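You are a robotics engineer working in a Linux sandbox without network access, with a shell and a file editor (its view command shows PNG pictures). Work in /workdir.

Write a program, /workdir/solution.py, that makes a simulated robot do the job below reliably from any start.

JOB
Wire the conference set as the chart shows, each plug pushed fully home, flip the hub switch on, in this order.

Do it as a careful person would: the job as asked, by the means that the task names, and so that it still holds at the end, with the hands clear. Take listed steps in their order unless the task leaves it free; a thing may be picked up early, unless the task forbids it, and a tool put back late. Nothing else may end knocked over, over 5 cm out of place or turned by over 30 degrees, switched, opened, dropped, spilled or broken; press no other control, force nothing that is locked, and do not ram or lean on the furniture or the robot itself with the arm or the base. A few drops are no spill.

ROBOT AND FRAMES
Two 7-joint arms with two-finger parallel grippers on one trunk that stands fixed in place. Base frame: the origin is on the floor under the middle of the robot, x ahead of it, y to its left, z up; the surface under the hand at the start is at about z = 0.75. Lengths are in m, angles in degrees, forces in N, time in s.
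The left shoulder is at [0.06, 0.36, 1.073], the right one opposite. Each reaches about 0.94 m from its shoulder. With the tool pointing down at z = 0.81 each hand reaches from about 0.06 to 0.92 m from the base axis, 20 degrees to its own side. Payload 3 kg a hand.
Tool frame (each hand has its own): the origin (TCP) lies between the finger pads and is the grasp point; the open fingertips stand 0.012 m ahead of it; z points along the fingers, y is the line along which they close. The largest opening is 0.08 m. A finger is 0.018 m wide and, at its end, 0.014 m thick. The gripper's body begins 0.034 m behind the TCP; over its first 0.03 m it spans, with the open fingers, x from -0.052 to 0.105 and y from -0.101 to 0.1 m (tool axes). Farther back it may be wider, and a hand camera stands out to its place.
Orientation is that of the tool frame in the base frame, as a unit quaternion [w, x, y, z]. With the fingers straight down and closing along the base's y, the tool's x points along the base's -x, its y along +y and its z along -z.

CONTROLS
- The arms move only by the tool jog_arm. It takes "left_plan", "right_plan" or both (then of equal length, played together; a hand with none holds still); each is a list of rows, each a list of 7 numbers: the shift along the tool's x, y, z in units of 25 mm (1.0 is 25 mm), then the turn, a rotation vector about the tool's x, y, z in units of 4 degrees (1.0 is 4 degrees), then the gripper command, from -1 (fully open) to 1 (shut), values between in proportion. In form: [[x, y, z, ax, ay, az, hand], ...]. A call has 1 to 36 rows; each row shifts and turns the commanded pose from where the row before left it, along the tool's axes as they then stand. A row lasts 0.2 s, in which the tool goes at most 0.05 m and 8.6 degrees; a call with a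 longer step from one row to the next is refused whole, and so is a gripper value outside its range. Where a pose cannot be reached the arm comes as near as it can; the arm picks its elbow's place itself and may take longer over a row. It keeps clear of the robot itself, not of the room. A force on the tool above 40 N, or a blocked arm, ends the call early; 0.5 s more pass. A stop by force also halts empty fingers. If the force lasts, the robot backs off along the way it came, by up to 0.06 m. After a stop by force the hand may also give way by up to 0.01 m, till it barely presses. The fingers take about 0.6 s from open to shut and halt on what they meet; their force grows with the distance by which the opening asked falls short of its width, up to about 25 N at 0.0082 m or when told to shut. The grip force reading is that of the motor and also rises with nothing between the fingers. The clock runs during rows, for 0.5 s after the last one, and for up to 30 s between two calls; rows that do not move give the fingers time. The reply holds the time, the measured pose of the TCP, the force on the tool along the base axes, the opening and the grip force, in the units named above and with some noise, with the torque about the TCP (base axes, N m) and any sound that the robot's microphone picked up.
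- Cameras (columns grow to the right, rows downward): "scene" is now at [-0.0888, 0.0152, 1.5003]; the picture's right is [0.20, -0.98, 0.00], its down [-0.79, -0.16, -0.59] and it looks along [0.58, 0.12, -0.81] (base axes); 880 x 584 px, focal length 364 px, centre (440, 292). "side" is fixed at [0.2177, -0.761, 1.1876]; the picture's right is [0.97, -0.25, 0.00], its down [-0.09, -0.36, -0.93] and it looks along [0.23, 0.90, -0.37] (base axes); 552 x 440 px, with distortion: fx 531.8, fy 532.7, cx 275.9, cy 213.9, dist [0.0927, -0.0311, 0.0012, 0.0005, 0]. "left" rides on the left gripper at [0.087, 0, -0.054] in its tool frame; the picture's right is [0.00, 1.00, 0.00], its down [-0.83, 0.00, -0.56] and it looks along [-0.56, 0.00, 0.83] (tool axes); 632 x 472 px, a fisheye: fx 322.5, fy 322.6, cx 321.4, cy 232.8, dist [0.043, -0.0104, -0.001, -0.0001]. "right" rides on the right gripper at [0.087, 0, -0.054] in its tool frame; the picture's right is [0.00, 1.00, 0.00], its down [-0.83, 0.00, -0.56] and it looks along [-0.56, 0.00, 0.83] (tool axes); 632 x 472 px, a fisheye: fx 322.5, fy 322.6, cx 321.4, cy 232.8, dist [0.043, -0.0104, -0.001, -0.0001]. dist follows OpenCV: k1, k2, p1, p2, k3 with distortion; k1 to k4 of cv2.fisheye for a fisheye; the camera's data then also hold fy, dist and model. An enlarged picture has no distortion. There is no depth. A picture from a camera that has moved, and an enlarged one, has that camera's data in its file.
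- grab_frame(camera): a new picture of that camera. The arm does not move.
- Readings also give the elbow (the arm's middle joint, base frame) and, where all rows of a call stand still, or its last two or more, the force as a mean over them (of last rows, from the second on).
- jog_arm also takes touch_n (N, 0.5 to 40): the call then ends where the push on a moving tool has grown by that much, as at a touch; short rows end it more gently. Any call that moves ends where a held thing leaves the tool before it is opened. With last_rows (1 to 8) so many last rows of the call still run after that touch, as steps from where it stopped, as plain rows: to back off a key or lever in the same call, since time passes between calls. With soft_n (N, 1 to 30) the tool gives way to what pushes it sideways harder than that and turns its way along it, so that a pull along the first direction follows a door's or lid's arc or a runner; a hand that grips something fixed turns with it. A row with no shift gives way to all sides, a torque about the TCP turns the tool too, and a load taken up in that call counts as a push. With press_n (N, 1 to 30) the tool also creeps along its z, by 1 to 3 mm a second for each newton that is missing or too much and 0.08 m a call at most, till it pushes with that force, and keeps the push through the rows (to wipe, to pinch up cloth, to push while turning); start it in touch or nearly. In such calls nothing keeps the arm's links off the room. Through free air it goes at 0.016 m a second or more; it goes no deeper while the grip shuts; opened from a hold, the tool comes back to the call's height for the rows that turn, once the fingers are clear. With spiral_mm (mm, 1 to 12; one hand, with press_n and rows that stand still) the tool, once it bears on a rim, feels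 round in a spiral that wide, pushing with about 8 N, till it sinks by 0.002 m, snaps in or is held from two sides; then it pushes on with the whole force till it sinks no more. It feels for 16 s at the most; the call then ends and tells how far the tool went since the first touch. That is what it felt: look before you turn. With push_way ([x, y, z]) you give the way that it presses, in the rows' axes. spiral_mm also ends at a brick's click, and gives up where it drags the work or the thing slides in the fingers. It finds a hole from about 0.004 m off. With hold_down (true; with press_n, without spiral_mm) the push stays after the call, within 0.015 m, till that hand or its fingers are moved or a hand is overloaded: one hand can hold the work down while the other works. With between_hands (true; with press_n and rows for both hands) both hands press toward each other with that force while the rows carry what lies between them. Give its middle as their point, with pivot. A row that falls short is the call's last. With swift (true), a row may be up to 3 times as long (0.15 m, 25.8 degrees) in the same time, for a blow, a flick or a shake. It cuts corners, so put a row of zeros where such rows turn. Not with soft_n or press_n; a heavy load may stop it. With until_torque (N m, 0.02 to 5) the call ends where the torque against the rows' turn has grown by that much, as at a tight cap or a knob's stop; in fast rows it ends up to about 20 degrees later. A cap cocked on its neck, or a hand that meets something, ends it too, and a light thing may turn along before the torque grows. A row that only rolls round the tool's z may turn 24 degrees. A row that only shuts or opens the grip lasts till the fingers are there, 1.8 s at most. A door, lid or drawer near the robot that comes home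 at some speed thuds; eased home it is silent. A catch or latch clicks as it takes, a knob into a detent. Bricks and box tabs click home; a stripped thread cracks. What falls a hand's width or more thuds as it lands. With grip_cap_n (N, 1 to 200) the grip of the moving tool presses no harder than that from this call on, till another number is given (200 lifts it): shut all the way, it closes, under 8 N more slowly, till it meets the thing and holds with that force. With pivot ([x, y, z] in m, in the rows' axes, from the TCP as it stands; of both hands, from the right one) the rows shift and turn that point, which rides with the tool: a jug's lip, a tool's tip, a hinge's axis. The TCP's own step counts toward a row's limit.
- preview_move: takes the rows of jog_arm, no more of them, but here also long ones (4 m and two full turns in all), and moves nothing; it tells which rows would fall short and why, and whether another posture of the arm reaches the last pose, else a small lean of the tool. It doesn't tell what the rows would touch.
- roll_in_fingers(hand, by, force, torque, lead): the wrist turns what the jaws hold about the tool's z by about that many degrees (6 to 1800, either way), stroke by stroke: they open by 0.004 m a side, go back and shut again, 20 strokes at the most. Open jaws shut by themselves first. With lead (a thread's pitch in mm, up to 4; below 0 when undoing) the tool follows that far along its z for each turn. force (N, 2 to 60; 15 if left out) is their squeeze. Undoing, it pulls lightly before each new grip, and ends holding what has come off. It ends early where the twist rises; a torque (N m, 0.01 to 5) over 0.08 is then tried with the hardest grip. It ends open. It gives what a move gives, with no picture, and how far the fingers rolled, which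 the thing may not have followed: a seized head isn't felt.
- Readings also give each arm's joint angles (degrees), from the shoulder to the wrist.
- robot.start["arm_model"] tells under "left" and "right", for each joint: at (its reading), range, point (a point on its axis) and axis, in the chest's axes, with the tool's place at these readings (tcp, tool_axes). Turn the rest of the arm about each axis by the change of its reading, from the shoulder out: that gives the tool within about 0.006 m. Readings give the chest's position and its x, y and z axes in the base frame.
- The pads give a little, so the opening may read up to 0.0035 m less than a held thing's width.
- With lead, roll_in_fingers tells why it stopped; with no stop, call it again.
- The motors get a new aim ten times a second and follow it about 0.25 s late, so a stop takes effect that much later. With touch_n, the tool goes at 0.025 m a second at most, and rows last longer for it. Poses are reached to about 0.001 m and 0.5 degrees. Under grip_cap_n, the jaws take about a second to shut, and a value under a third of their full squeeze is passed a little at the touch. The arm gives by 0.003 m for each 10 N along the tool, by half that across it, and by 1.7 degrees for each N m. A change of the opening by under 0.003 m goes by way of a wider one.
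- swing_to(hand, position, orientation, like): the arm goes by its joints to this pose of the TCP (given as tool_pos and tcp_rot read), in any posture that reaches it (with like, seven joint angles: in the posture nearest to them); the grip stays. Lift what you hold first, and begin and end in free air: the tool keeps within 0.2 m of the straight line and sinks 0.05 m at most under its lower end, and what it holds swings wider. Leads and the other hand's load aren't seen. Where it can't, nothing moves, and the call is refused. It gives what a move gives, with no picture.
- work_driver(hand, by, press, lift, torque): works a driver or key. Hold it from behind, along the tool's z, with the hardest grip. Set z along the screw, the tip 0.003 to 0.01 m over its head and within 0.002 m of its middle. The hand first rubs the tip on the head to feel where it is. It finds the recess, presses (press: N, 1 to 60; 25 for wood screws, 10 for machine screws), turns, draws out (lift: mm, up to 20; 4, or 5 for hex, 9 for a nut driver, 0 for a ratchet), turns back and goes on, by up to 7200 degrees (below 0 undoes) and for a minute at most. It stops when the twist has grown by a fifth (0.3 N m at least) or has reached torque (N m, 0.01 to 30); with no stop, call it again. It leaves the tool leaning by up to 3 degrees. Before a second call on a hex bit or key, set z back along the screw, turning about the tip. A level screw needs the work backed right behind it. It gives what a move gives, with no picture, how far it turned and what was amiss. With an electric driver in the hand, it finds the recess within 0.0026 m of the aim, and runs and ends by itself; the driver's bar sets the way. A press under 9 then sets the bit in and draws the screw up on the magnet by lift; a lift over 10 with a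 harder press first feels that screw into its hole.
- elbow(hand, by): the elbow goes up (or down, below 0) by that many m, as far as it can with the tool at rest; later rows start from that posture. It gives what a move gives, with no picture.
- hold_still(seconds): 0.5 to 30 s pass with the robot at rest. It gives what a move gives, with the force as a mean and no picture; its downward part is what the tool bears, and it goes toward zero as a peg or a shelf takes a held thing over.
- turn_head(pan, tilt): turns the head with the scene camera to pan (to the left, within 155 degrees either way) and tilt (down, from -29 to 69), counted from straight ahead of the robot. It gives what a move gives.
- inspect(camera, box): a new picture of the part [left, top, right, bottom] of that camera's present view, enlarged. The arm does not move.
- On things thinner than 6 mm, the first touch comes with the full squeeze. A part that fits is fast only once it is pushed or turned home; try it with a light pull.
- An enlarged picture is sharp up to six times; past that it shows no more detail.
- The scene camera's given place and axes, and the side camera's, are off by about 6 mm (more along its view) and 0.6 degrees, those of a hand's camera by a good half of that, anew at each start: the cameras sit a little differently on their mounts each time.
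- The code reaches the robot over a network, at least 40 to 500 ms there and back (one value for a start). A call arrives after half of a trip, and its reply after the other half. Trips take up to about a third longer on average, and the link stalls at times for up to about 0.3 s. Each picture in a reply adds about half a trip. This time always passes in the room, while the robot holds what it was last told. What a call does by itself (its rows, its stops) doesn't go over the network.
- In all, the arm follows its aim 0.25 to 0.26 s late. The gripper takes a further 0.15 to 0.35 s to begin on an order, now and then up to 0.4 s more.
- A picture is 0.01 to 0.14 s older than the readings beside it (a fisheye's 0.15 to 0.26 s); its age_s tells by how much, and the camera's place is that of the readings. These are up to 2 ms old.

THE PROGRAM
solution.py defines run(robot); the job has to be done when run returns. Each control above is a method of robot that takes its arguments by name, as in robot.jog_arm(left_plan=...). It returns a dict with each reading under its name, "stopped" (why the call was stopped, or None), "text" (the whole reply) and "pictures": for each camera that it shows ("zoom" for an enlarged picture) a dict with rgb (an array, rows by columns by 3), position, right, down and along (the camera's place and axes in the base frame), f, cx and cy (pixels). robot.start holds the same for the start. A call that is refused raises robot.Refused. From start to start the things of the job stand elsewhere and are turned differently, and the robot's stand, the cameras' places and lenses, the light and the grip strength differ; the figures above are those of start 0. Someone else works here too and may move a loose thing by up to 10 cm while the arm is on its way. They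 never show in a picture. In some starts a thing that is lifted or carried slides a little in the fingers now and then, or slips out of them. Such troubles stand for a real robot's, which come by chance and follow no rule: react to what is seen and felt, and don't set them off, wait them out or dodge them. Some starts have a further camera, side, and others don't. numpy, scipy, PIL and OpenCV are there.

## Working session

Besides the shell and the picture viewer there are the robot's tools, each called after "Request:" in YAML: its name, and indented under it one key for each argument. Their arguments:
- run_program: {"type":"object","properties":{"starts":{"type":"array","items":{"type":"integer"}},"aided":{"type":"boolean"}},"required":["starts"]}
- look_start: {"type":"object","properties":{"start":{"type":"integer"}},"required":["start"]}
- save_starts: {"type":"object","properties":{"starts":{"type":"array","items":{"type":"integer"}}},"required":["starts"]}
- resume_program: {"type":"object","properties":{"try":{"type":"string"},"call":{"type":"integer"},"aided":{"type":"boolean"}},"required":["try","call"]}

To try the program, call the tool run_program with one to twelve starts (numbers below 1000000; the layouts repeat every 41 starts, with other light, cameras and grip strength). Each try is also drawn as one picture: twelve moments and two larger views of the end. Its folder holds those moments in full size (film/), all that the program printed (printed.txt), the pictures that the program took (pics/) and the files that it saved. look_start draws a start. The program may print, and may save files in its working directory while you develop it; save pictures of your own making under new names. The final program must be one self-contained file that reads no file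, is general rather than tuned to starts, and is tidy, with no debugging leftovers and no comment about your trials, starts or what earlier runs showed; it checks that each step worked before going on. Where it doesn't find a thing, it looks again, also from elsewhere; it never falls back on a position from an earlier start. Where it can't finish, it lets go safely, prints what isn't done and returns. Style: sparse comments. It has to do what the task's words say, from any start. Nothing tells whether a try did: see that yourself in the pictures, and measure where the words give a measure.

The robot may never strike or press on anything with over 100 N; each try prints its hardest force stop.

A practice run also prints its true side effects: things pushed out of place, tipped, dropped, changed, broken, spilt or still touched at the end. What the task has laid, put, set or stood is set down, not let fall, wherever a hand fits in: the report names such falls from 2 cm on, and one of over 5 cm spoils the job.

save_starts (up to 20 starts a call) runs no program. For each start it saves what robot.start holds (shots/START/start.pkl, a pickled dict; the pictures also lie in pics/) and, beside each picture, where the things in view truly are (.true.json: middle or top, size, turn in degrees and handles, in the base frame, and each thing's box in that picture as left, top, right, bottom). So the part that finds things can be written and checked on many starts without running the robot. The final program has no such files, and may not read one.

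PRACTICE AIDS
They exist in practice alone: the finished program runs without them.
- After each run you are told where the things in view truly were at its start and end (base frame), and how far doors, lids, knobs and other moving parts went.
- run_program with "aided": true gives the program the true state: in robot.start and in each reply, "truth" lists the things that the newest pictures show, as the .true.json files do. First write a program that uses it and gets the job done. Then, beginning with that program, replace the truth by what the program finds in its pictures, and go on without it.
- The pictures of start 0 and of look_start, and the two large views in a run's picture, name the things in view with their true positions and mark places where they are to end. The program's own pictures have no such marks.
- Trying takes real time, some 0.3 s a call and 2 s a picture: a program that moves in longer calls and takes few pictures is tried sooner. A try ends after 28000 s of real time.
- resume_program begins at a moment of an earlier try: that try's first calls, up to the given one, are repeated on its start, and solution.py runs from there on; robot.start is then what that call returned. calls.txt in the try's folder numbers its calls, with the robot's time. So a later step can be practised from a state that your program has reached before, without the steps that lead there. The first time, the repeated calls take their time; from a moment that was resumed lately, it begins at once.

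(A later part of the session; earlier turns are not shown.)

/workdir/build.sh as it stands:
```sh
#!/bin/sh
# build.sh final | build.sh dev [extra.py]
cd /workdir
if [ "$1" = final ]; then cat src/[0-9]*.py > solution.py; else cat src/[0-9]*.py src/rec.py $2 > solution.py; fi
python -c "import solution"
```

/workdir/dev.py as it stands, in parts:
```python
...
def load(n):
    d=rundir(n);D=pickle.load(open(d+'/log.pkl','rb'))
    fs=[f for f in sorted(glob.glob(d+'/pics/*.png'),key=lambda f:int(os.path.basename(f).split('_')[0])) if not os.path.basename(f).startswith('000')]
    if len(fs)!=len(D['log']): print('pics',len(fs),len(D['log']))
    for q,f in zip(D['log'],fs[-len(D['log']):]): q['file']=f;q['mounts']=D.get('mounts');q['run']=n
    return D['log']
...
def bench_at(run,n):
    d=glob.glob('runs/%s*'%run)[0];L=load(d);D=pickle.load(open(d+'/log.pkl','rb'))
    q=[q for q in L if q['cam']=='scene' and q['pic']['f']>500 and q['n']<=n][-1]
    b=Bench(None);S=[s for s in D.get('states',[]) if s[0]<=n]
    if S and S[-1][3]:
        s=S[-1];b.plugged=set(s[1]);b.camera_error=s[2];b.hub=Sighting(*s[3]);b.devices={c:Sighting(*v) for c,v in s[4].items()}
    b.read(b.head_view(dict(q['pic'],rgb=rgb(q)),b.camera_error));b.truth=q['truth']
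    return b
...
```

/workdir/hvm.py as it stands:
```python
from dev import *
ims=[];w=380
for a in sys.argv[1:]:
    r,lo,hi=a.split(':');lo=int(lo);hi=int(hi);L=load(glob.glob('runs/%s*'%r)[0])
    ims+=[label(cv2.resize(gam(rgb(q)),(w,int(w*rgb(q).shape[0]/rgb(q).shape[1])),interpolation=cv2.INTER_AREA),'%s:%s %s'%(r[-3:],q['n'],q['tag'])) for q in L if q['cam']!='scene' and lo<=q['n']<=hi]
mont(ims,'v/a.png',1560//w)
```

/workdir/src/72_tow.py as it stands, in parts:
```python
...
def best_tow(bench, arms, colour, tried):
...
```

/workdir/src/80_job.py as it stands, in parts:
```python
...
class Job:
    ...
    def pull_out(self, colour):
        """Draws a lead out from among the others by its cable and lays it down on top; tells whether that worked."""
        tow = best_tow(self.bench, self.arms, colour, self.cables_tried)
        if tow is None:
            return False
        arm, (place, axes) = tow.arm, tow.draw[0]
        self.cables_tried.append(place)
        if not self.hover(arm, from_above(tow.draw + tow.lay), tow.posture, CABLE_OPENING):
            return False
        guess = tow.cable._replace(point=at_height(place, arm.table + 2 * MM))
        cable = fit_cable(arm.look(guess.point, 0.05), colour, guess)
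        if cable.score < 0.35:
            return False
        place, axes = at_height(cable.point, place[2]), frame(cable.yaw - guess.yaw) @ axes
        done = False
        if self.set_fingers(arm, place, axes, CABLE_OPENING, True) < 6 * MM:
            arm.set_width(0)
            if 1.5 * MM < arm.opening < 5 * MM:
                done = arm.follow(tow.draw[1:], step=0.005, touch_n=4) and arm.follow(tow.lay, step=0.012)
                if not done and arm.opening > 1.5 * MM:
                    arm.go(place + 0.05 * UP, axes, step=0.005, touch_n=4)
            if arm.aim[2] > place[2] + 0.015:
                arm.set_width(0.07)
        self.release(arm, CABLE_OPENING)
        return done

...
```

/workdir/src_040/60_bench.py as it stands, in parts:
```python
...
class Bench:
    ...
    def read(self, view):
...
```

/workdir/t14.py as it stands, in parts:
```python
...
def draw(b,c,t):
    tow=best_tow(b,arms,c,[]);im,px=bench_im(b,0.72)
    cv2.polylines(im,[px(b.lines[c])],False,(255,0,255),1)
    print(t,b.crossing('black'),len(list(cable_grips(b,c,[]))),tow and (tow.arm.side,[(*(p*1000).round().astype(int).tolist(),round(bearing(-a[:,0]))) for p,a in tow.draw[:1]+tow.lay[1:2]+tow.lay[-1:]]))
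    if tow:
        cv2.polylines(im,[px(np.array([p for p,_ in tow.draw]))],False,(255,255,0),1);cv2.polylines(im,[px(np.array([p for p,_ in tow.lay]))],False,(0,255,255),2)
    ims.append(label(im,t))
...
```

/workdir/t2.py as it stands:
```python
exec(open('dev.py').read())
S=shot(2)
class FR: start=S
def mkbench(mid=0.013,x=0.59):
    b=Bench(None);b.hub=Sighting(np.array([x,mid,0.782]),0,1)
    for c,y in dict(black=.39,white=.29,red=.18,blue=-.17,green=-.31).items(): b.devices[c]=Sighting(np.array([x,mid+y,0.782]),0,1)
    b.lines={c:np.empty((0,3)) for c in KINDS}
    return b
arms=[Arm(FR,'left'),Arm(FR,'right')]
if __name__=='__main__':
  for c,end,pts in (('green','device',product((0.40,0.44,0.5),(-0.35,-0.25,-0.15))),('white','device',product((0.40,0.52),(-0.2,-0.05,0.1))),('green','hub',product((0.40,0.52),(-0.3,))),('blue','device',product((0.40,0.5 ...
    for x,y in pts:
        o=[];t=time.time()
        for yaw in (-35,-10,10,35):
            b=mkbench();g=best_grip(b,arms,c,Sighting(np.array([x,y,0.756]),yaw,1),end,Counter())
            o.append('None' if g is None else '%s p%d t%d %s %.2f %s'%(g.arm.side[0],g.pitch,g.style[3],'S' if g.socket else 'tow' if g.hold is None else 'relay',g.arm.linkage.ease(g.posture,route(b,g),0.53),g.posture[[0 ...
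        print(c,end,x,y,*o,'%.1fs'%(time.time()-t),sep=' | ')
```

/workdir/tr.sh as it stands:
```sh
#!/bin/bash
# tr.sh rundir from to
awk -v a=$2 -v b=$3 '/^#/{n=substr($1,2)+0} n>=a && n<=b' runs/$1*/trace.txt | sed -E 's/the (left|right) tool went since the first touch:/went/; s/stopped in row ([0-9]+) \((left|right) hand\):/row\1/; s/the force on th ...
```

```bash
cd /workdir && cat > t27.py <<'E'
exec(open('t2.py').read().split("if __name__")[0])
import time
for r,n in (('041_start171',224),('041_start171',254),('041_start171',286),('040_start170',76)):
    ns=[q['n'] for q in load(glob.glob('runs/%s*'%r)[0]) if q['cam']=='scene' and q['n']>=n]
    b=bench_at(r,ns[0]);t0=time.time();t=best_tow(b,arms,'blue',[])
    print(r,n,t and (t.arm.side,'lag',round(2*(t.draw[-1][0][2]*1000-803)-510),t.draw[0][0].round(3),t.lay[-1][0].round(3)),round(time.time()-t0,1))
E
python t27.py; python hvm.py 041_start179:112:124 041_start171:92:93 040_start136:101:102;  ./tr.sh 041_start179 112 124 | cut -c1-150 | grep -v "rest\|rise\|hover"
```

```text
041_start171 224 ('left', 'lag', 80, array([ 0.276, -0.183,  0.762]), array([ 0.248, -0.055,  0.81 ])) 3.2
041_start171 254 ('left', 'lag', 95, array([ 0.292, -0.195,  0.762]), array([ 0.269, -0.339,  0.81 ])) 3.1
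041_start171 286 ('left', 'lag', 75, array([ 0.27 , -0.197,  0.762]), array([ 0.25 , -0.055,  0.81 ])) 2.7
040_start170 76 ('right', 'lag', 65, array([0.258, 0.116, 0.762]), array([0.281, 0.225, 0.81 ])) 3.7
 > bench 114 plugged 4 empty 8 [0, 2, 0, 2, 2]
 > best_grip white device Grip(l [479. 6.] yaw -13 p20 roll 0 style (False, 20, 0) hold [-26. 0. 9.3])
 > fit_plug white S([488.6 0.7] -14.0 0.61 tilt -6)
 > best_grip white device None
 > pick_up white device None
 > bench 120 plugged 4 empty 8 [0, 2, 0, 2, 2]
 > best_grip white device Grip(l [479. 6.] yaw -13 p20 roll 0 style (False, 20, 0) hold [-26. 0. 9.3])
 > fit_plug white S([488.9 0.7] -14.0 0.62 tilt -6)
 > best_grip white device None
 > pick_up white device None
```

View /workdir/v/a.png

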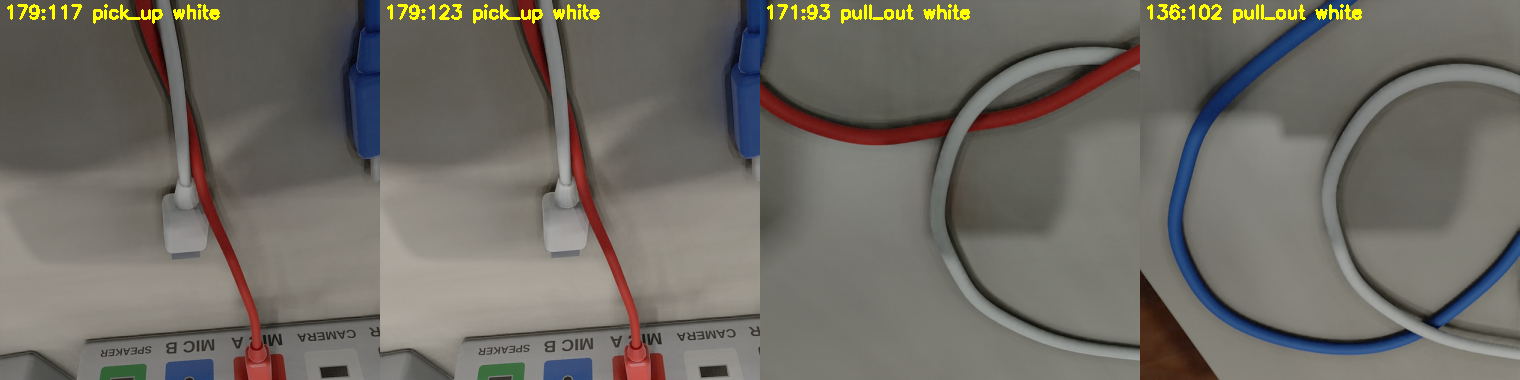

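```bash
cd /workdir && grep -h "fit_cable white" runs/03[3-9]*/trace.txt runs/04*/trace.txt | awk '{print $NF}' | tr -d ')' | sort -n | head -12 | tr '\n' ' '; sed -i 's/if cable.score < 0.35:/if cable.score < 0.25:/' src/80_job.py; ./build.sh dev
```

```text
0.29 0.30 0.38 0.39 0.41 0.56 0.62 0.68 0.70 0.71 0.71 0.71 
```

Request:
run_program:
  starts: [212,217,218,173,174,175,178,180,181,182]

```text
start 212: the program ran to its end; ended at 527 s after 259 calls; force stops 1, the hardest at 40 N; side effects: none; picture: runs/042_start212/film.png
truly, at the start (base frame, m): black lead middle [0.304, 0.274, 0.752]; black plug middle [0.427, 0.342, 0.756], turned -76.0 degrees; black plug middle [0.444, 0.272, 0.756], turned -76.0 degrees; white lead middle [0.383, -0.13, 0.753]; white plug middle [0.52, -0.14, 0.755], turned -108.0 degrees; white plug middle [0.501, -0.209, 0.755], turned -109.0 degrees; red lead middle [0.371, -0.028, 0.754]; red plug middle [0.51, 0.01, 0.756], turned -91.0 degrees; red plug middle [0.506, -0.06, 0.756], turned -88.0 degrees; blue lead middle [0.335, 0.077, 0.753]; blue plug middle [0.442, 0.173, 0.756], turned -63.0 degrees; blue plug middle [0.47, 0.107, 0.756], turned -65.0 degrees; green lead middle [0.338, -0.267, 0.752]; green plug middle [0.476, -0.299, 0.756], turned -118.0 degrees; green plug middle [0.442, -0.363, 0.756], turned -118.0 degrees; hub switch middle [0.613, -0.032, 0.814], slid to 0.0 (shut 0.0, open 0.012)
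truly, at the end (base frame, m): black lead middle [0.46, 0.253, 0.765]; black plug middle [0.578, 0.408, 0.782], turned -90.0 degrees; black plug middle [0.564, 0.094, 0.782], turned -86.0 degrees; white lead middle [0.455, 0.172, 0.764]; white plug middle [0.579, 0.316, 0.782], turned -90.0 degrees; white plug middle [0.567, 0.056, 0.782], turned -86.0 degrees; red lead middle [0.447, 0.122, 0.767]; red plug middle [0.581, 0.201, 0.782], turned -89.0 degrees; red plug middle [0.572, 0.019, 0.782], turned -86.0 degrees; blue lead middle [0.443, -0.098, 0.764]; blue plug middle [0.575, -0.019, 0.782], turned -87.0 degrees; blue plug middle [0.58, -0.162, 0.782], turned -93.0 degrees; green lead middle [0.451, -0.175, 0.763]; green plug middle [0.577, -0.057, 0.782], turned -87.0 degrees; green plug middle [0.581, -0.289, 0.782], turned -91.0 degrees; hub switch middle [0.626, -0.044, 0.814], slid to 0.012 (shut 0.0, open 0.012)
truly, parts that move: hub switch slides from 0 (shut) to 12 (open) mm: 0 at the start, 0 to 12 on the way, 12 at the end
18:red in | 33:red in | [STOP 55 carry_block he force on the tool passed its limit at 40 N] fetch_block 68:bla in | 84:bla in | 105:pull-whi 115:whi in | 130:whi in | 146:gre in | 162:gre in | 184:pull-blu 194:blu in | 209:blu in | bla56/0.0 whi83/1.4 Rpress_home red90/0.2 bla43/0.0 whi83/-0.0 red88/0.2 blu88/0.3 gre84/0.4 blu87/0.2 gre84/0.1 All ten plugs are home and the hub is switched on.
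clock 527.3 calls 259

start 217: the program ran to its end; ended at 615 s after 282 calls; force stops 1, the hardest at 40 N; side effects: none; picture: runs/042_start217/film.png
truly, at the start (base frame, m): black lead middle [0.332, 0.188, 0.753]; black plug middle [0.455, 0.251, 0.756], turned -77.0 degrees; black plug middle [0.473, 0.181, 0.756], turned -84.0 degrees; white lead middle [0.33, -0.055, 0.753]; white plug middle [0.462, -0.001, 0.755], turned -85.0 degrees; white plug middle [0.466, -0.081, 0.755], turned -80.0 degrees; red lead middle [0.384, -0.024, 0.752]; red plug middle [0.503, 0.039, 0.756], turned -87.0 degrees; red plug middle [0.53, -0.027, 0.756], turned -79.0 degrees; blue lead middle [0.369, 0.185, 0.754]; blue plug middle [0.507, 0.217, 0.756], turned -91.0 degrees; blue plug middle [0.504, 0.146, 0.756], turned -92.0 degrees; green lead middle [0.332, -0.185, 0.752]; green plug middle [0.468, -0.224, 0.756], turned -121.0 degrees; green plug middle [0.431, -0.286, 0.756], turned -121.0 degrees; hub switch middle [0.617, -0.042, 0.814], slid to 0.0 (shut 0.0, open 0.012)
truly, at the end (base frame, m): black lead middle [0.467, 0.251, 0.768]; black plug middle [0.576, 0.09, 0.782], turned 88.0 degrees; black plug middle [0.579, 0.408, 0.782], turned 90.0 degrees; white lead middle [0.452, 0.181, 0.766]; white plug middle [0.575, 0.31, 0.782], turned -83.0 degrees; white plug middle [0.574, 0.052, 0.782], turned -93.0 degrees; red lead middle [0.444, 0.103, 0.763]; red plug middle [0.581, 0.173, 0.782], turned -90.0 degrees; red plug middle [0.574, 0.014, 0.782], turned -93.0 degrees; blue lead middle [0.443, -0.101, 0.763]; blue plug middle [0.573, -0.024, 0.782], turned -93.0 degrees; blue plug middle [0.581, -0.179, 0.782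], turned -89.0 degrees; green lead middle [0.448, -0.191, 0.764]; green plug middle [0.57, -0.062, 0.782], turned -93.0 degrees; green plug middle [0.573, -0.314, 0.782], turned -87.0 degrees; hub switch middle [0.62, -0.054, 0.814], slid to 0.012 (shut 0.0, open 0.012)
truly, parts that move: hub switch slides from 0 (shut) to 12 (open) mm: 0 at the start, 0 to 12 on the way, 12 at the end
19:red in | 35:red in | 58:pull-blu 69:blu in | 85:blu Rin | [STOP 116 carry_block he force on the tool passed its limit at 40 N] fetch_block 135:pull-bla 146:bla in | 162:bla in | 184:pull-whi 196:whi in | 212:whi in | 227:gre in | 242:gre in | bla49/-0.0 whi82/0.3 red89/0.2 bla45/0.3 whi82/0.0 red88/0.2 blu88/0.2 gre82/0.3 blu89/0.2 gre83/-0.1 All ten plugs are home and the hub is switched on.
clock 614.5 calls 282

start 218: the program ran to its end; ended at 647 s after 329 calls; force stops 1, the hardest at 40 N; side effects: none; picture: runs/042_start218/film.png
truly, at the start (base frame, m): black lead middle [0.38, 0.292, 0.752]; black plug middle [0.515, 0.326, 0.756], turned -91.0 degrees; black plug middle [0.514, 0.254, 0.756], turned -91.0 degrees; white lead middle [0.307, -0.086, 0.753]; white plug middle [0.439, -0.075, 0.755], turned -101.0 degrees; white plug middle [0.439, -0.151, 0.755], turned -110.0 degrees; red lead middle [0.382, -0.073, 0.753]; red plug middle [0.513, -0.017, 0.756], turned -82.0 degrees; red plug middle [0.522, -0.088, 0.756], turned -86.0 degrees; blue lead middle [0.358, 0.114, 0.752]; blue plug middle [0.47, 0.201, 0.756], turned -67.0 degrees; blue plug middle [0.498, 0.135, 0.756], turned -67.0 degrees; green lead middle [0.364, -0.287, 0.752]; green plug middle [0.504, -0.268, 0.756], turned -97.0 degrees; green plug middle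 [0.495, -0.339, 0.756], turned -97.0 degrees; hub switch middle [0.626, -0.034, 0.814], slid to 0.0 (shut 0.0, open 0.012)
truly, at the end (base frame, m): black lead middle [0.466, 0.245, 0.762]; black plug middle [0.579, 0.405, 0.781], turned -90.0 degrees; black plug middle [0.579, 0.096, 0.782], turned -90.0 degrees; white lead middle [0.488, 0.187, 0.769]; white plug middle [0.579, 0.059, 0.782], turned -91.0 degrees; white plug middle [0.578, 0.308, 0.782], turned -91.0 degrees; red lead middle [0.447, 0.076, 0.762]; red plug middle [0.575, 0.18, 0.782], turned -74.0 degrees; red plug middle [0.581, 0.02, 0.782], turned -90.0 degrees; blue lead middle [0.445, -0.078, 0.764]; blue plug middle [0.581, -0.018, 0.782], turned -90.0 degrees; blue plug middle [0.578, -0.159, 0.782], turned -96.0 degrees; green lead middle [0.455, -0.176, 0.762]; green plug middle [0.581, -0.056, 0.781], turned -90.0 degrees; green plug middle [0.581, -0.298, 0.782], turned -90.0 degrees; hub switch middle [0.63, -0.046, 0.814], slid to 0.012 (shut 0.0, open 0.012)
truly, parts that move: hub switch slides from 0 (shut) to 12 (open) mm: 0 at the start, 0 to 12 on the way, 12 at the end
19:red in | 35:red in | [STOP 63 carry_block he force on the tool passed its limit at 40 N] fetch_block 75:bla Rin | 92:bla in | 111:pull-whi-FAIL 130:pull-whi 141:whi~relay lay_down 157:whi in | 172:whi~relay lay_down tilt-10 188:whi in | 203:gre in | 219:gre in | 242:pull-blu 253:blu in | 268:blu in | bla49/1.1 Rpress_home whi88/0.0 red84/-0.1 bla42/0.4 whi86/0.4 red89/0.2 blu89/0.6 gre84/1.2 Rpress_home blu85/0.3 gre84/0.1 All ten plugs are home and the hub is switched on.
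clock 646.5 calls 329

start 173: the program ran to its end; ended at 643 s after 285 calls; force stops 0; side effects: none; picture: runs/042_start173/film.png
truly, at the start (base frame, m): black lead middle [0.326, 0.382, 0.752]; black plug middle [0.466, 0.383, 0.756], turned -104.0 degrees; black plug middle [0.448, 0.313, 0.756], turned -104.0 degrees; white lead middle [0.275, -0.092, 0.752]; white plug middle [0.384, -0.013, 0.755], turned -67.0 degrees; white plug middle [0.419, -0.076, 0.755], turned -70.0 degrees; red lead middle [0.341, -0.025, 0.754]; red plug middle [0.456, 0.023, 0.756], turned -87.0 degrees; red plug middle [0.497, -0.041, 0.756], turned -83.0 degrees; blue lead middle [0.383, 0.075, 0.752]; blue plug middle [0.502, 0.152, 0.756], turned -71.0 degrees; blue plug middle [0.524, 0.084, 0.756], turned -72.0 degrees; green lead middle [0.362, -0.305, 0.752]; green plug middle [0.503, -0.303, 0.756], turned -104.0 degrees; green plug middle [0.486, -0.373, 0.756], turned -104.0 degrees; hub switch middle [0.629, -0.041, 0.814], slid to 0.0 (shut 0.0, open 0.012)
truly, at the end (base frame, m): black lead middle [0.465, 0.241, 0.764]; black plug middle [0.574, 0.408, 0.782], turned -79.0 degrees; black plug middle [0.579, 0.089, 0.782], turned -90.0 degrees; white lead middle [0.454, 0.172, 0.765]; white plug middle [0.579, 0.283, 0.782], turned -89.0 degrees; white plug middle [0.579, 0.05, 0.782], turned -90.0 degrees; red lead middle [0.449, 0.087, 0.762]; red plug middle [0.581, 0.184, 0.782], turned -89.0 degrees; red plug middle [0.581, 0.012, 0.782], turned -90.0 degrees; blue lead middle [0.446, -0.078, 0.764]; blue plug middle [0.581, -0.026, 0.782], turned -90.0 degrees; blue plug middle [0.581, -0.147, 0.782], turned -91.0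 degrees; green lead middle [0.454, -0.179, 0.763]; green plug middle [0.581, -0.063, 0.782], turned -90.0 degrees; green plug middle [0.581, -0.298, 0.782], turned -90.0 degrees; hub switch middle [0.63, -0.054, 0.814], slid to 0.012 (shut 0.0, open 0.012)
truly, parts that move: hub switch slides from 0 (shut) to 12 (open) mm: 0 at the start, 0 to 12 on the way, 12 at the end
19:red Rin | 37:red in | 52:bla nosock in | 69:bla in | 93:pull-whi 105:whi in | 121:whi in | 136:gre in | 151:gre~relay lay_down 167:gre RRR.FAIL | lay_down 197:gre in | 219:pull-blu 230:blu in | 245:blu in | bla49/0.1 whi87/-0.1 red90/0.2 bla50/-0.1 whi85/0.1 red89/0.4 blu89/0.2 gre85/0.2 blu89/0.2 gre85/0.1 All ten plugs are home and the hub is switched on.
clock 642.8 calls 285

start 174: the program ran to its end; ended at 657 s after 317 calls; force stops 0; side effects: none; picture: runs/042_start174/film.png
truly, at the start (base frame, m): black lead middle [0.376, 0.285, 0.754]; black plug middle [0.466, 0.393, 0.756], turned -55.0 degrees; black plug middle [0.506, 0.334, 0.756], turned -56.0 degrees; white lead middle [0.294, -0.026, 0.752]; white plug middle [0.432, -0.004, 0.755], turned -96.0 degrees; white plug middle [0.424, -0.076, 0.755], turned -96.0 degrees; red lead middle [0.384, 0.001, 0.753]; red plug middle [0.519, 0.045, 0.756], turned -87.0 degrees; red plug middle [0.523, -0.027, 0.756], turned -87.0 degrees; blue lead middle [0.365, 0.176, 0.752]; blue plug middle [0.506, 0.166, 0.756], turned -109.0 degrees; blue plug middle [0.482, 0.097, 0.756], turned -109.0 degrees; green lead middle [0.38, -0.195, 0.752]; green plug middle [0.517, -0.159, 0.756], turned -90.0 degrees; green plug middle [0.517, -0.231, 0.756], turned -90.0 degrees; hub switch middle [0.623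, -0.035, 0.814], slid to 0.0 (shut 0.0, open 0.012)
truly, at the end (base frame, m): black lead middle [0.463, 0.249, 0.764]; black plug middle [0.577, 0.412, 0.782], turned -87.0 degrees; black plug middle [0.568, 0.091, 0.782], turned -86.0 degrees; white lead middle [0.448, 0.166, 0.766]; white plug middle [0.575, 0.285, 0.783], turned -82.0 degrees; white plug middle [0.57, 0.053, 0.782], turned -86.0 degrees; red lead middle [0.446, 0.101, 0.761]; red plug middle [0.581, 0.191, 0.782], turned -89.0 degrees; red plug middle [0.575, 0.016, 0.782], turned -87.0 degrees; blue lead middle [0.445, -0.097, 0.763]; blue plug middle [0.577, -0.022, 0.782], turned -86.0 degrees; blue plug middle [0.579, -0.165, 0.782], turned -86.0 degrees; green lead middle [0.452, -0.185, 0.765]; green plug middle [0.579, -0.06, 0.782], turned -87.0 degrees; green plug middle [0.576, -0.307, 0.782], turned -95.0 degrees; hub switch middle [0.628, -0.047, 0.814], slid to 0.012 (shut 0.0, open 0.012)
truly, parts that move: hub switch slides from 0 (shut) to 12 (open) mm: 0 at the start, 0 to 12 on the way, 12 at the end
19:red in | 35:red in | 58:pull-blu 71:blu in | tilt16 87:blu- tilt12 97:blu- 112:pull-blu tilt-10 122:blu in | 133:bla- 143:bla in | 158:bla in | 181:pull-whi 192:whi in | 208:whi in | 231:pull-gre 243:gre~relay lay_down 261:gre in | 277:gre in | bla56/0.2 whi83/0.6 red89/0.4 bla47/0.3 whi83/0.1 red88/-0.1 blu87/0.1 gre83/-0.0 blu87/0.2 gre82/0.1 All ten plugs are home and the hub is switched on.
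clock 657.2 calls 317

start 175: the program ran to its end; ended at 531 s after 250 calls; force stops 0; side effects: none; picture: runs/042_start175/film.png
truly, at the start (base frame, m): black lead middle [0.353, 0.311, 0.753]; black plug middle [0.476, 0.373, 0.756], turned -77.0 degrees; black plug middle [0.494, 0.305, 0.757], turned -84.0 degrees; white lead middle [0.402, -0.129, 0.752]; white plug middle [0.537, -0.091, 0.755], turned -89.0 degrees; white plug middle [0.538, -0.163, 0.755], turned -89.0 degrees; red lead middle [0.374, 0.003, 0.752]; red plug middle [0.492, 0.082, 0.756], turned -71.0 degrees; red plug middle [0.516, 0.014, 0.756], turned -71.0 degrees; blue lead middle [0.389, 0.271, 0.753]; blue plug middle [0.531, 0.238, 0.756], turned -119.0 degrees; blue plug middle [0.491, 0.177, 0.756], turned -112.0 degrees; green lead middle [0.292, -0.298, 0.752]; green plug middle [0.43, -0.269, 0.756], turned -93.0 degrees; green plug middle [0.427, -0.341, 0.756], turned -93.0 degrees; hub switch middle [0.629, -0.041, 0.814], slid to 0.0 (shut 0.0, open 0.012)
truly, at the end (base frame, m): black lead middle [0.462, 0.246, 0.764]; black plug middle [0.566, 0.403, 0.782], turned -96.0 degrees; black plug middle [0.579, 0.089, 0.782], turned -90.0 degrees; white lead middle [0.453, 0.173, 0.765]; white plug middle [0.577, 0.29, 0.781], turned -93.0 degrees; white plug middle [0.579, 0.05, 0.782], turned -90.0 degrees; red lead middle [0.448, 0.103, 0.762]; red plug middle [0.578, 0.191, 0.782], turned -96.0 degrees; red plug middle [0.581, 0.013, 0.782], turned -90.0 degrees; blue lead middle [0.446, -0.082, 0.763]; blue plug middle [0.581, -0.026, 0.782], turned -90.0 degrees; blue plug middle [0.581, -0.15, 0.782], turned -89.0 degrees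; green lead middle [0.45, -0.181, 0.764]; green plug middle [0.581, -0.064, 0.782], turned -90.0 degrees; green plug middle [0.571, -0.303, 0.782], turned -86.0 degrees; hub switch middle [0.63, -0.053, 0.814], slid to 0.012 (shut 0.0, open 0.012)
truly, parts that move: hub switch slides from 0 (shut) to 12 (open) mm: 0 at the start, 0 to 12 on the way, 12 at the end
19:red in | 34:red in | 56:pull-blu 67:blu in | 82:blu in | 97:bla in | 112:bla in | 135:pull-whi 146:whi in | 162:whi Rin | 179:gre in | 194:gre~relay lay_down 210:gre in | bla54/0.0 whi87/0.3 red87/0.2 bla47/-0.2 whi84/-0.1 red90/0.1 blu89/-0.1 gre86/-0.2 blu89/-0.0 gre83/-0.2 All ten plugs are home and the hub is switched on.
clock 530.4 calls 250

start 178: the program ran to its end; ended at 591 s after 286 calls; force stops 0; side effects: none; picture: runs/042_start178/film.png
truly, at the start (base frame, m): black lead middle [0.335, 0.241, 0.752]; black plug middle [0.474, 0.249, 0.756], turned -100.0 degrees; black plug middle [0.461, 0.178, 0.756], turned -101.0 degrees; white lead middle [0.271, -0.05, 0.75]; white plug middle [0.393, 0.009, 0.755], turned -84.0 degrees; white plug middle [0.413, -0.064, 0.755], turned -81.0 degrees; red lead middle [0.352, -0.054, 0.753]; red plug middle [0.498, -0.02, 0.756], turned -95.0 degrees; red plug middle [0.479, -0.098, 0.756], turned -83.0 degrees; blue lead middle [0.393, 0.179, 0.753]; blue plug middle [0.53, 0.215, 0.756], turned -91.0 degrees; blue plug middle [0.529, 0.143, 0.756], turned -91.0 degrees; green lead middle [0.375, -0.318, 0.752]; green plug middle [0.487, -0.232, 0.756], turned -67.0 degrees; green plug middle [0.515, -0.298, 0.756], turned -67.0 degrees; hub switch middle [0.623, -0.038, 0.814], slid to 0.0 (shut 0.0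, open 0.012)
truly, at the end (base frame, m): black lead middle [0.46, 0.246, 0.764]; black plug middle [0.579, 0.401, 0.782], turned -90.0 degrees; black plug middle [0.565, 0.089, 0.782], turned -87.0 degrees; white lead middle [0.451, 0.16, 0.764]; white plug middle [0.579, 0.288, 0.782], turned -89.0 degrees; white plug middle [0.568, 0.051, 0.782], turned -86.0 degrees; red lead middle [0.444, 0.105, 0.762]; red plug middle [0.58, 0.178, 0.782], turned -88.0 degrees; red plug middle [0.573, 0.013, 0.782], turned -86.0 degrees; blue lead middle [0.444, -0.106, 0.763]; blue plug middle [0.575, -0.025, 0.782], turned -86.0 degrees; blue plug middle [0.581, -0.167, 0.782], turned -90.0 degrees; green lead middle [0.453, -0.19, 0.765]; green plug middle [0.577, -0.062, 0.782], turned -86.0 degrees; green plug middle [0.581, -0.307, 0.782], turned -90.0 degrees; hub switch middle [0.625, -0.05, 0.814], slid to 0.012 (shut 0.0, open 0.012)
truly, parts that move: hub switch slides from 0 (shut) to 12 (open) mm: 0 at the start, 0 to 12 on the way, 12 at the end
19:red in | 35:red in | 58:pull-blu 69:blu in | 84:blu in | 100:bla in | 115:bla in | 139:pull-whi tilt-8 146:whi- 153:whi- 172:pull-whi tilt-6 183:whi in | 199:whi in | 215:gre~relay lay_down 231:gre in | 246:gre in | bla55/0.1 whi86/-0.1 red88/0.1 bla47/0.1 whi83/0.2 red88/0.3 blu87/0.2 gre83/-0.1 blu90/0.3 gre85/0.1 All ten plugs are home and the hub is switched on.
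clock 591.1 calls 286

start 180: the program ran to its end; ended at 632 s after 299 calls; force stops 0; side effects: none; picture: runs/042_start180/film.png
truly, at the start (base frame, m): black lead middle [0.341, 0.25, 0.755]; black plug middle [0.438, 0.358, 0.756], turned -57.0 degrees; black plug middle [0.47, 0.291, 0.756], turned -53.0 degrees; white lead middle [0.348, -0.111, 0.752]; white plug middle [0.485, -0.141, 0.755], turned -117.0 degrees; white plug middle [0.452, -0.205, 0.755], turned -117.0 degrees; red lead middle [0.382, 0.024, 0.752]; red plug middle [0.524, 0.014, 0.756], turned -109.0 degrees; red plug middle [0.501, -0.054, 0.756], turned -109.0 degrees; blue lead middle [0.333, 0.259, 0.753]; blue plug middle [0.464, 0.211, 0.757], turned -127.0 degrees; blue plug middle [0.426, 0.15, 0.756], turned -125.0 degrees; green lead middle [0.323, -0.265, 0.752]; green plug middle [0.463, -0.253, 0.756], turned -100.0 degrees; green plug middle [0.451, -0.324, 0.756], turned -100.0 degrees; hub switch middle [0.611, -0.038, 0.814], slid to 0.0 (shut 0.0, open 0.012)
truly, at the end (base frame, m): black lead middle [0.462, 0.252, 0.767]; black plug middle [0.575, 0.095, 0.782], turned 85.0 degrees; black plug middle [0.577, 0.395, 0.782], turned 87.0 degrees; white lead middle [0.45, 0.185, 0.764]; white plug middle [0.577, 0.294, 0.782], turned -93.0 degrees; white plug middle [0.572, 0.057, 0.782], turned -95.0 degrees; red lead middle [0.443, 0.118, 0.763]; red plug middle [0.58, 0.197, 0.782], turned -92.0 degrees; red plug middle [0.571, 0.019, 0.782], turned -94.0 degrees; blue lead middle [0.44, -0.081, 0.763]; blue plug middle [0.569, -0.019, 0.782], turned -94.0 degrees; blue plug middle [0.581, -0.155, 0.782], turned -90.0 degrees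; green lead middle [0.449, -0.181, 0.764]; green plug middle [0.565, -0.057, 0.782], turned -95.0 degrees; green plug middle [0.581, -0.308, 0.782], turned -90.0 degrees; hub switch middle [0.615, -0.051, 0.814], slid to 0.012 (shut 0.0, open 0.012)
truly, parts that move: hub switch slides from 0 (shut) to 12 (open) mm: 0 at the start, 0 to 12 on the way, 12 at the end
18:red in | 34:red in | 49:pull-blu-FAIL 69:pull-blu 80:blu in | 95:blu in | 118:pull-bla 129:bla in | 144:bla in | 167:pull-whi 178:whi~relay lay_down 195:whi~relay lay_down 211:whi in | 226:whi in | 241:gre in | 259:gre in | bla49/0.0 whi87/0.6 red89/0.3 bla39/-0.0 whi82/0.0 red86/0.1 blu85/0.2 gre81/-0.0 blu87/0.0 gre84/-0.1 All ten plugs are home and the hub is switched on.
clock 632.0 calls 299

start 181: the program ran to its end; ended at 491 s after 230 calls; force stops 0; side effects: none; picture: runs/042_start181/film.png
truly, at the start (base frame, m): black lead middle [0.295, 0.304, 0.752]; black plug middle [0.417, 0.372, 0.756], turned -76.0 degrees; black plug middle [0.435, 0.302, 0.756], turned -76.0 degrees; white lead middle [0.368, -0.153, 0.752]; white plug middle [0.49, -0.084, 0.755], turned -76.0 degrees; white plug middle [0.507, -0.154, 0.755], turned -78.0 degrees; red lead middle [0.344, 0.042, 0.752]; red plug middle [0.485, 0.05, 0.756], turned -101.0 degrees; red plug middle [0.471, -0.02, 0.756], turned -101.0 degrees; blue lead middle [0.36, 0.202, 0.752]; blue plug middle [0.502, 0.206, 0.756], turned -103.0 degrees; blue plug middle [0.485, 0.136, 0.756], turned -103.0 degrees; green lead middle [0.324, -0.25, 0.753]; green plug middle [0.465, -0.232, 0.756], turned -97.0 degrees; green plug middle [0.454, -0.299, 0.756], turned -103.0 degrees; hub switch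 middle [0.614, -0.038, 0.814], slid to 0.0 (shut 0.0, open 0.012)
truly, at the end (base frame, m): black lead middle [0.453, 0.243, 0.764]; black plug middle [0.565, 0.4, 0.782], turned -84.0 degrees; black plug middle [0.571, 0.093, 0.782], turned -92.0 degrees; white lead middle [0.45, 0.183, 0.764]; white plug middle [0.579, 0.304, 0.781], turned -90.0 degrees; white plug middle [0.569, 0.055, 0.781], turned -93.0 degrees; red lead middle [0.442, 0.098, 0.763]; red plug middle [0.581, 0.178, 0.782], turned -90.0 degrees; red plug middle [0.57, 0.017, 0.782], turned -92.0 degrees; blue lead middle [0.44, -0.088, 0.764]; blue plug middle [0.568, -0.021, 0.782], turned -92.0 degrees; blue plug middle [0.58, -0.164, 0.782], turned -92.0 degrees; green lead middle [0.448, -0.185, 0.763]; green plug middle [0.566, -0.059, 0.782], turned -92.0 degrees; green plug middle [0.581, -0.302, 0.782], turned -90.0 degrees; hub switch middle [0.616, -0.051, 0.814], slid to 0.012 (shut 0.0, open 0.012)
truly, parts that move: hub switch slides from 0 (shut) to 12 (open) mm: 0 at the start, 0 to 12 on the way, 12 at the end
19:red in | 34:red in | 49:bla in | 64:bla in | 81:whi in | 97:whi in | 115:gre in | 131:gre in | 154:pull-blu 165:blu in | 180:blu in | bla42/-0.0 whi84/1.1 Rpress_home red89/0.1 bla42/0.1 whi85/0.3 red87/0.3 blu87/0.4 gre84/0.1 blu87/0.3 gre84/-0.1 All ten plugs are home and the hub is switched on.
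clock 490.5 calls 230

start 182: the program ran to its end; ended at 584 s after 297 calls; force stops 0; side effects: none; picture: runs/042_start182/film.png
truly, at the start (base frame, m): black lead middle [0.285, 0.274, 0.751]; black plug middle [0.419, 0.319, 0.756], turned -86.0 degrees; black plug middle [0.42, 0.25, 0.756], turned -90.0 degrees; white lead middle [0.397, -0.14, 0.752]; white plug middle [0.529, -0.094, 0.755], turned -86.0 degrees; white plug middle [0.535, -0.166, 0.755], turned -86.0 degrees; red lead middle [0.375, 0.05, 0.752]; red plug middle [0.516, 0.059, 0.756], turned -101.0 degrees; red plug middle [0.503, -0.012, 0.756], turned -101.0 degrees; blue lead middle [0.32, 0.209, 0.752]; blue plug middle [0.459, 0.179, 0.756], turned -116.0 degrees; blue plug middle [0.426, 0.115, 0.756], turned -117.0 degrees; green lead middle [0.381, -0.318, 0.752]; green plug middle [0.51, -0.26, 0.756], turned -80.0 degrees; green plug middle [0.522, -0.331, 0.756], turned -80.0 degrees; hub switch middle [0.629, -0.041, 0.814], slid to 0.0 (shut 0.0, open 0.012)
truly, at the end (base frame, m): black lead middle [0.463, 0.242, 0.764]; black plug middle [0.573, 0.399, 0.782], turned -88.0 degrees; black plug middle [0.579, 0.089, 0.782], turned -90.0 degrees; white lead middle [0.455, 0.175, 0.765]; white plug middle [0.576, 0.29, 0.782], turned -94.0 degrees; white plug middle [0.579, 0.051, 0.782], turned -90.0 degrees; red lead middle [0.448, 0.098, 0.762]; red plug middle [0.581, 0.186, 0.782], turned -89.0 degrees; red plug middle [0.581, 0.013, 0.782], turned -90.0 degrees; blue lead middle [0.446, -0.09, 0.762]; blue plug middle [0.581, -0.025, 0.782], turned -90.0 degrees; blue plug middle [0.578, -0.165, 0.782], turned -83.0 degrees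; green lead middle [0.456, -0.192, 0.765]; green plug middle [0.581, -0.063, 0.782], turned -90.0 degrees; green plug middle [0.581, -0.314, 0.782], turned -87.0 degrees; hub switch middle [0.63, -0.053, 0.814], slid to 0.012 (shut 0.0, open 0.012)
truly, parts that move: hub switch slides from 0 (shut) to 12 (open) mm: 0 at the start, 0 to 12 on the way, 12 at the end
18:red in | 34:red in | 58:pull-blu 69:blu~relay lay_down 86:blu in | 102:blu in | 117:bla in | 132:bla in | 154:pull-whi 165:whi in | 185:pull-whi 195:whi in | 210:gre~relay lay_down 226:gre~relay lay_down 242:gre in | 257:gre in | bla47/0.1 whi87/0.3 red89/0.6 bla49/0.0 whi82/0.2 red89/0.1 blu89/0.2 gre85/-0.0 blu86/0.1 gre84/0.5 All ten plugs are home and the hub is switched on.
clock 583.9 calls 297
```

```bash
cd /workdir; for s in 212 217 218; do grep carry_block runs/042_start$s/trace.txt | tail -4 | head -2 | sed -E 's/ +/ /g; s/the force on the tool passed its limit at/LIMIT/' | cut -c1-110; done; ./tr.sh 042_start218 102 111 | cut -c1-150| grep -v hover; ./tr.sh 042_start180 40 49 | cut -c1-150 | grep -v hover;  ./tr.sh 042_start173 160 186 | cut -c1-130 | grep -v "hover\|rest"
```

```text
#54 100.8 l carry_block [503.9 409.4 794.5] F [-1.7, -0.4, 1.9] w 0.0752 
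#55 103.0 l carry_block [516.4 409. 794.3] F [-1.1, 0.6, 0.3] w 0.0751 stopped in row 9 (left hand): LIMIT 40 
#115 248.6 l carry_block [497.9 410.4 794.3] F [-0.1, -0.1, -0.5] w 0.075 
#116 250.6 l carry_block [506. 409. 794.2] F [0.7, 1.2, 0.1] w 0.075 stopped in row 7 (left hand): LIMIT 40 N 
#62 120.1 l carry_block [507.4 405.1 794.1] F [-1.0, -0.8, 2.3] w 0.0749 
#63 121.4 l carry_block [511.9 405.1 793.9] F [0.6, -0.2, 0.0] w 0.0749 stopped in row 4 (left hand): LIMIT 40
 > fit_cable white S([314.8 132.3] 32.3 0.47)
#104 196.8 l set_fingers [314.8 132.4 778.6] F [-0.3, 0.5, 0.2] w 0.0141 
#105 198.9 l set_fingers [314.1 132. 766.3] F [0.1, -0.3, 0.5] w 0.0141 touch
#106 199.7 l set_fingers [314.1 132. 766.3] F [-0.7, -0.6, 0.2] w 0.0141 
#107 200.7 l pull_out [314.1 132. 766.3] F [0.3, 0.7, -0.6] w 0.0 
#108 201.9 l release [314.1 132. 766.3] F [0.3, -0.5, 0.6] w 0.0139 
#109 203.1 l release [314.2 131.5 786.8] F [0.3, -0.3, 0.2] w 0.0139 
#110 204.8 l release [314.3 131.5 786.6] F [0.1, 0.1, 0.3] w 0.0553 
#111 205.7 l release [314.8 132.3 816.4] F [0.3, 1.0, 0.0] w 0.0553 
 > pull_out white False
#40 73.4 l let_go [513.9 21.9 980.8] F [-0.5, 0.5, 0.2] w 0.0193 
#41 75.7 l rest [ 449.4 368.8 1220.7] F [-0.1, 0.7, -0.3] w 0.0193 [ 0 -30 -1 127 0 84 -1] e361 
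 > bench 42 plugged 2 empty 8 [2, 2, 0, 2, 2]
 > best_tow blue Tow(r [(258, 309, 762, 61), (292, 311, 840, 61), (332, 259, 994, 61), (510, -36, 1060, 90), (276, -36, 810, 90)])
#43 80.9 l make_room [ 600.2 369.7 1370. ] F [-0.3, 0.2, -0.6] w 0.0193 
 > fit_cable blue S([255.8 309.5] 61.3 0.93)
#47 88.3 r set_fingers [255.4 309.6 778. ] F [0.6, -0.1, 0.1] w 0.0141 
#48 90.0 r set_fingers [255.5 308.7 770.7] F [0.1, -0.6, 0.0] w 0.0141 right hand out of reach, approached as far as the arm can: row 5 (row 5: the ar
#49 91.1 r release [255.7 308.4 800.2] F [0.7, 0.4, 0.7] w 0.0141 
 > pull_out blue False
 > fit_plug green S([ 469.5 -311.8] -41.0 0.90)
 > best_grip green device Grip(r [ 457. -301.] yaw -31 p25 roll 0 style (False, 25, 10) hold [-30. 0. 8.])
#164 376.8 r set_fingers [ 457.5 -300.8 780.9] F [1.0, 1.0, -0.9] w 0.0264 
#165 379.3 r set_fingers [ 457.2 -301.4 765.6] F [-0.5, -0.8, -0.5] w 0.0264 
#166 380.7 r pick_up [ 457.2 -301.4 766.6] F [0.7, -0.7, -0.4] w 0.0151 
#167 383.4 r pick_up [ 457.1 -301.4 824.4] F [0.6, -1.0, -0.3] w 0.0151 
 > pick_up green device Grip(r [ 457. -301.] yaw -31 p25 roll 0 style (False, 25, 10) hold [-30. 0. 10.1])
#168 385.6 r sight_socket [ 517.5 -265.3 885.4] F [-0.6, 0.0, 0.6] w 0.0151 [104 40 -77 148 94 24 -51] e-126 
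 > find_socket green S([ 581.6 -308.6] 6.5 0.98)
#170 389.2 r push_in [ 534.2 -313.5 791.8] F [0.2, -1.1, -0.5] w 0.0151 
#171 391.8 r push_in [ 543.5 -313.9 791.9] F [-0.5, -0.5, 0.5] w 0.0151 touch
#172 396.3 r rock [ 550.3 -299.9 792.1] F [-13.1, -0.2, -0.4] w 0.0151 
#173 397.3 r rock [ 550.1 -300.1 792. ] F [-7.7, 0.2, -0.5] w 0.0151 
#174 401.8 r rock [ 550.7 -299.9 792. ] F [-14.0, 0.0, 0.0] w 0.0151 
#175 402.8 r rock [ 550.6 -299.8 792.1] F [-10.1, 1.4, -1.7] w 0.0151 
#176 407.3 r rock [ 551.2 -300.2 792.2] F [-16.4, 2.3, 0.4] w 0.0151 
#177 408.3 r rock [ 551.1 -300.1 792.2] F [-10.6, 0.1, 0.7] w 0.0151 
#178 410.8 r pin_is_in [ 551.1 -300.6 797.1] F [-6.0, -0.1, -1.3] w 0.0151 
#179 412.2 r pin_is_in [ 550.9 -300.6 795. ] F [-11.2, 2.2, 5.3] w 0.0151 
 > pin_is_in False
#180 414.1 r push_in [ 532.1 -300.8 792.1] F [-0.4, -0.3, 0.8] w 0.0151 
#181 415.6 r push_in [ 521.8 -300.7 833.2] F [-0.6, 0.3, -0.6] w 0.0151 
 > push_in None
#182 417.6 r lay_down [ 463. -307.9 786. ] F [-0.7, -0.3, 0.2] w 0.0151 
#183 420.1 r lay_down [ 463. -308.3 767.9] F [0.7, -0.7, 0.0] w 0.0151 touch
#184 421.6 r release [ 463. -308.3 767.8] F [0.2, 0.0, -0.4] w 0.0263 
#185 423.1 r release [ 462.4 -308.5 787.2] F [0.2, -0.1, -0.7] w 0.0263 
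#186 424.6 r release [ 462.5 -308.8 787.7] F [-0.7, -0.7, 0.8] w 0.055 
```

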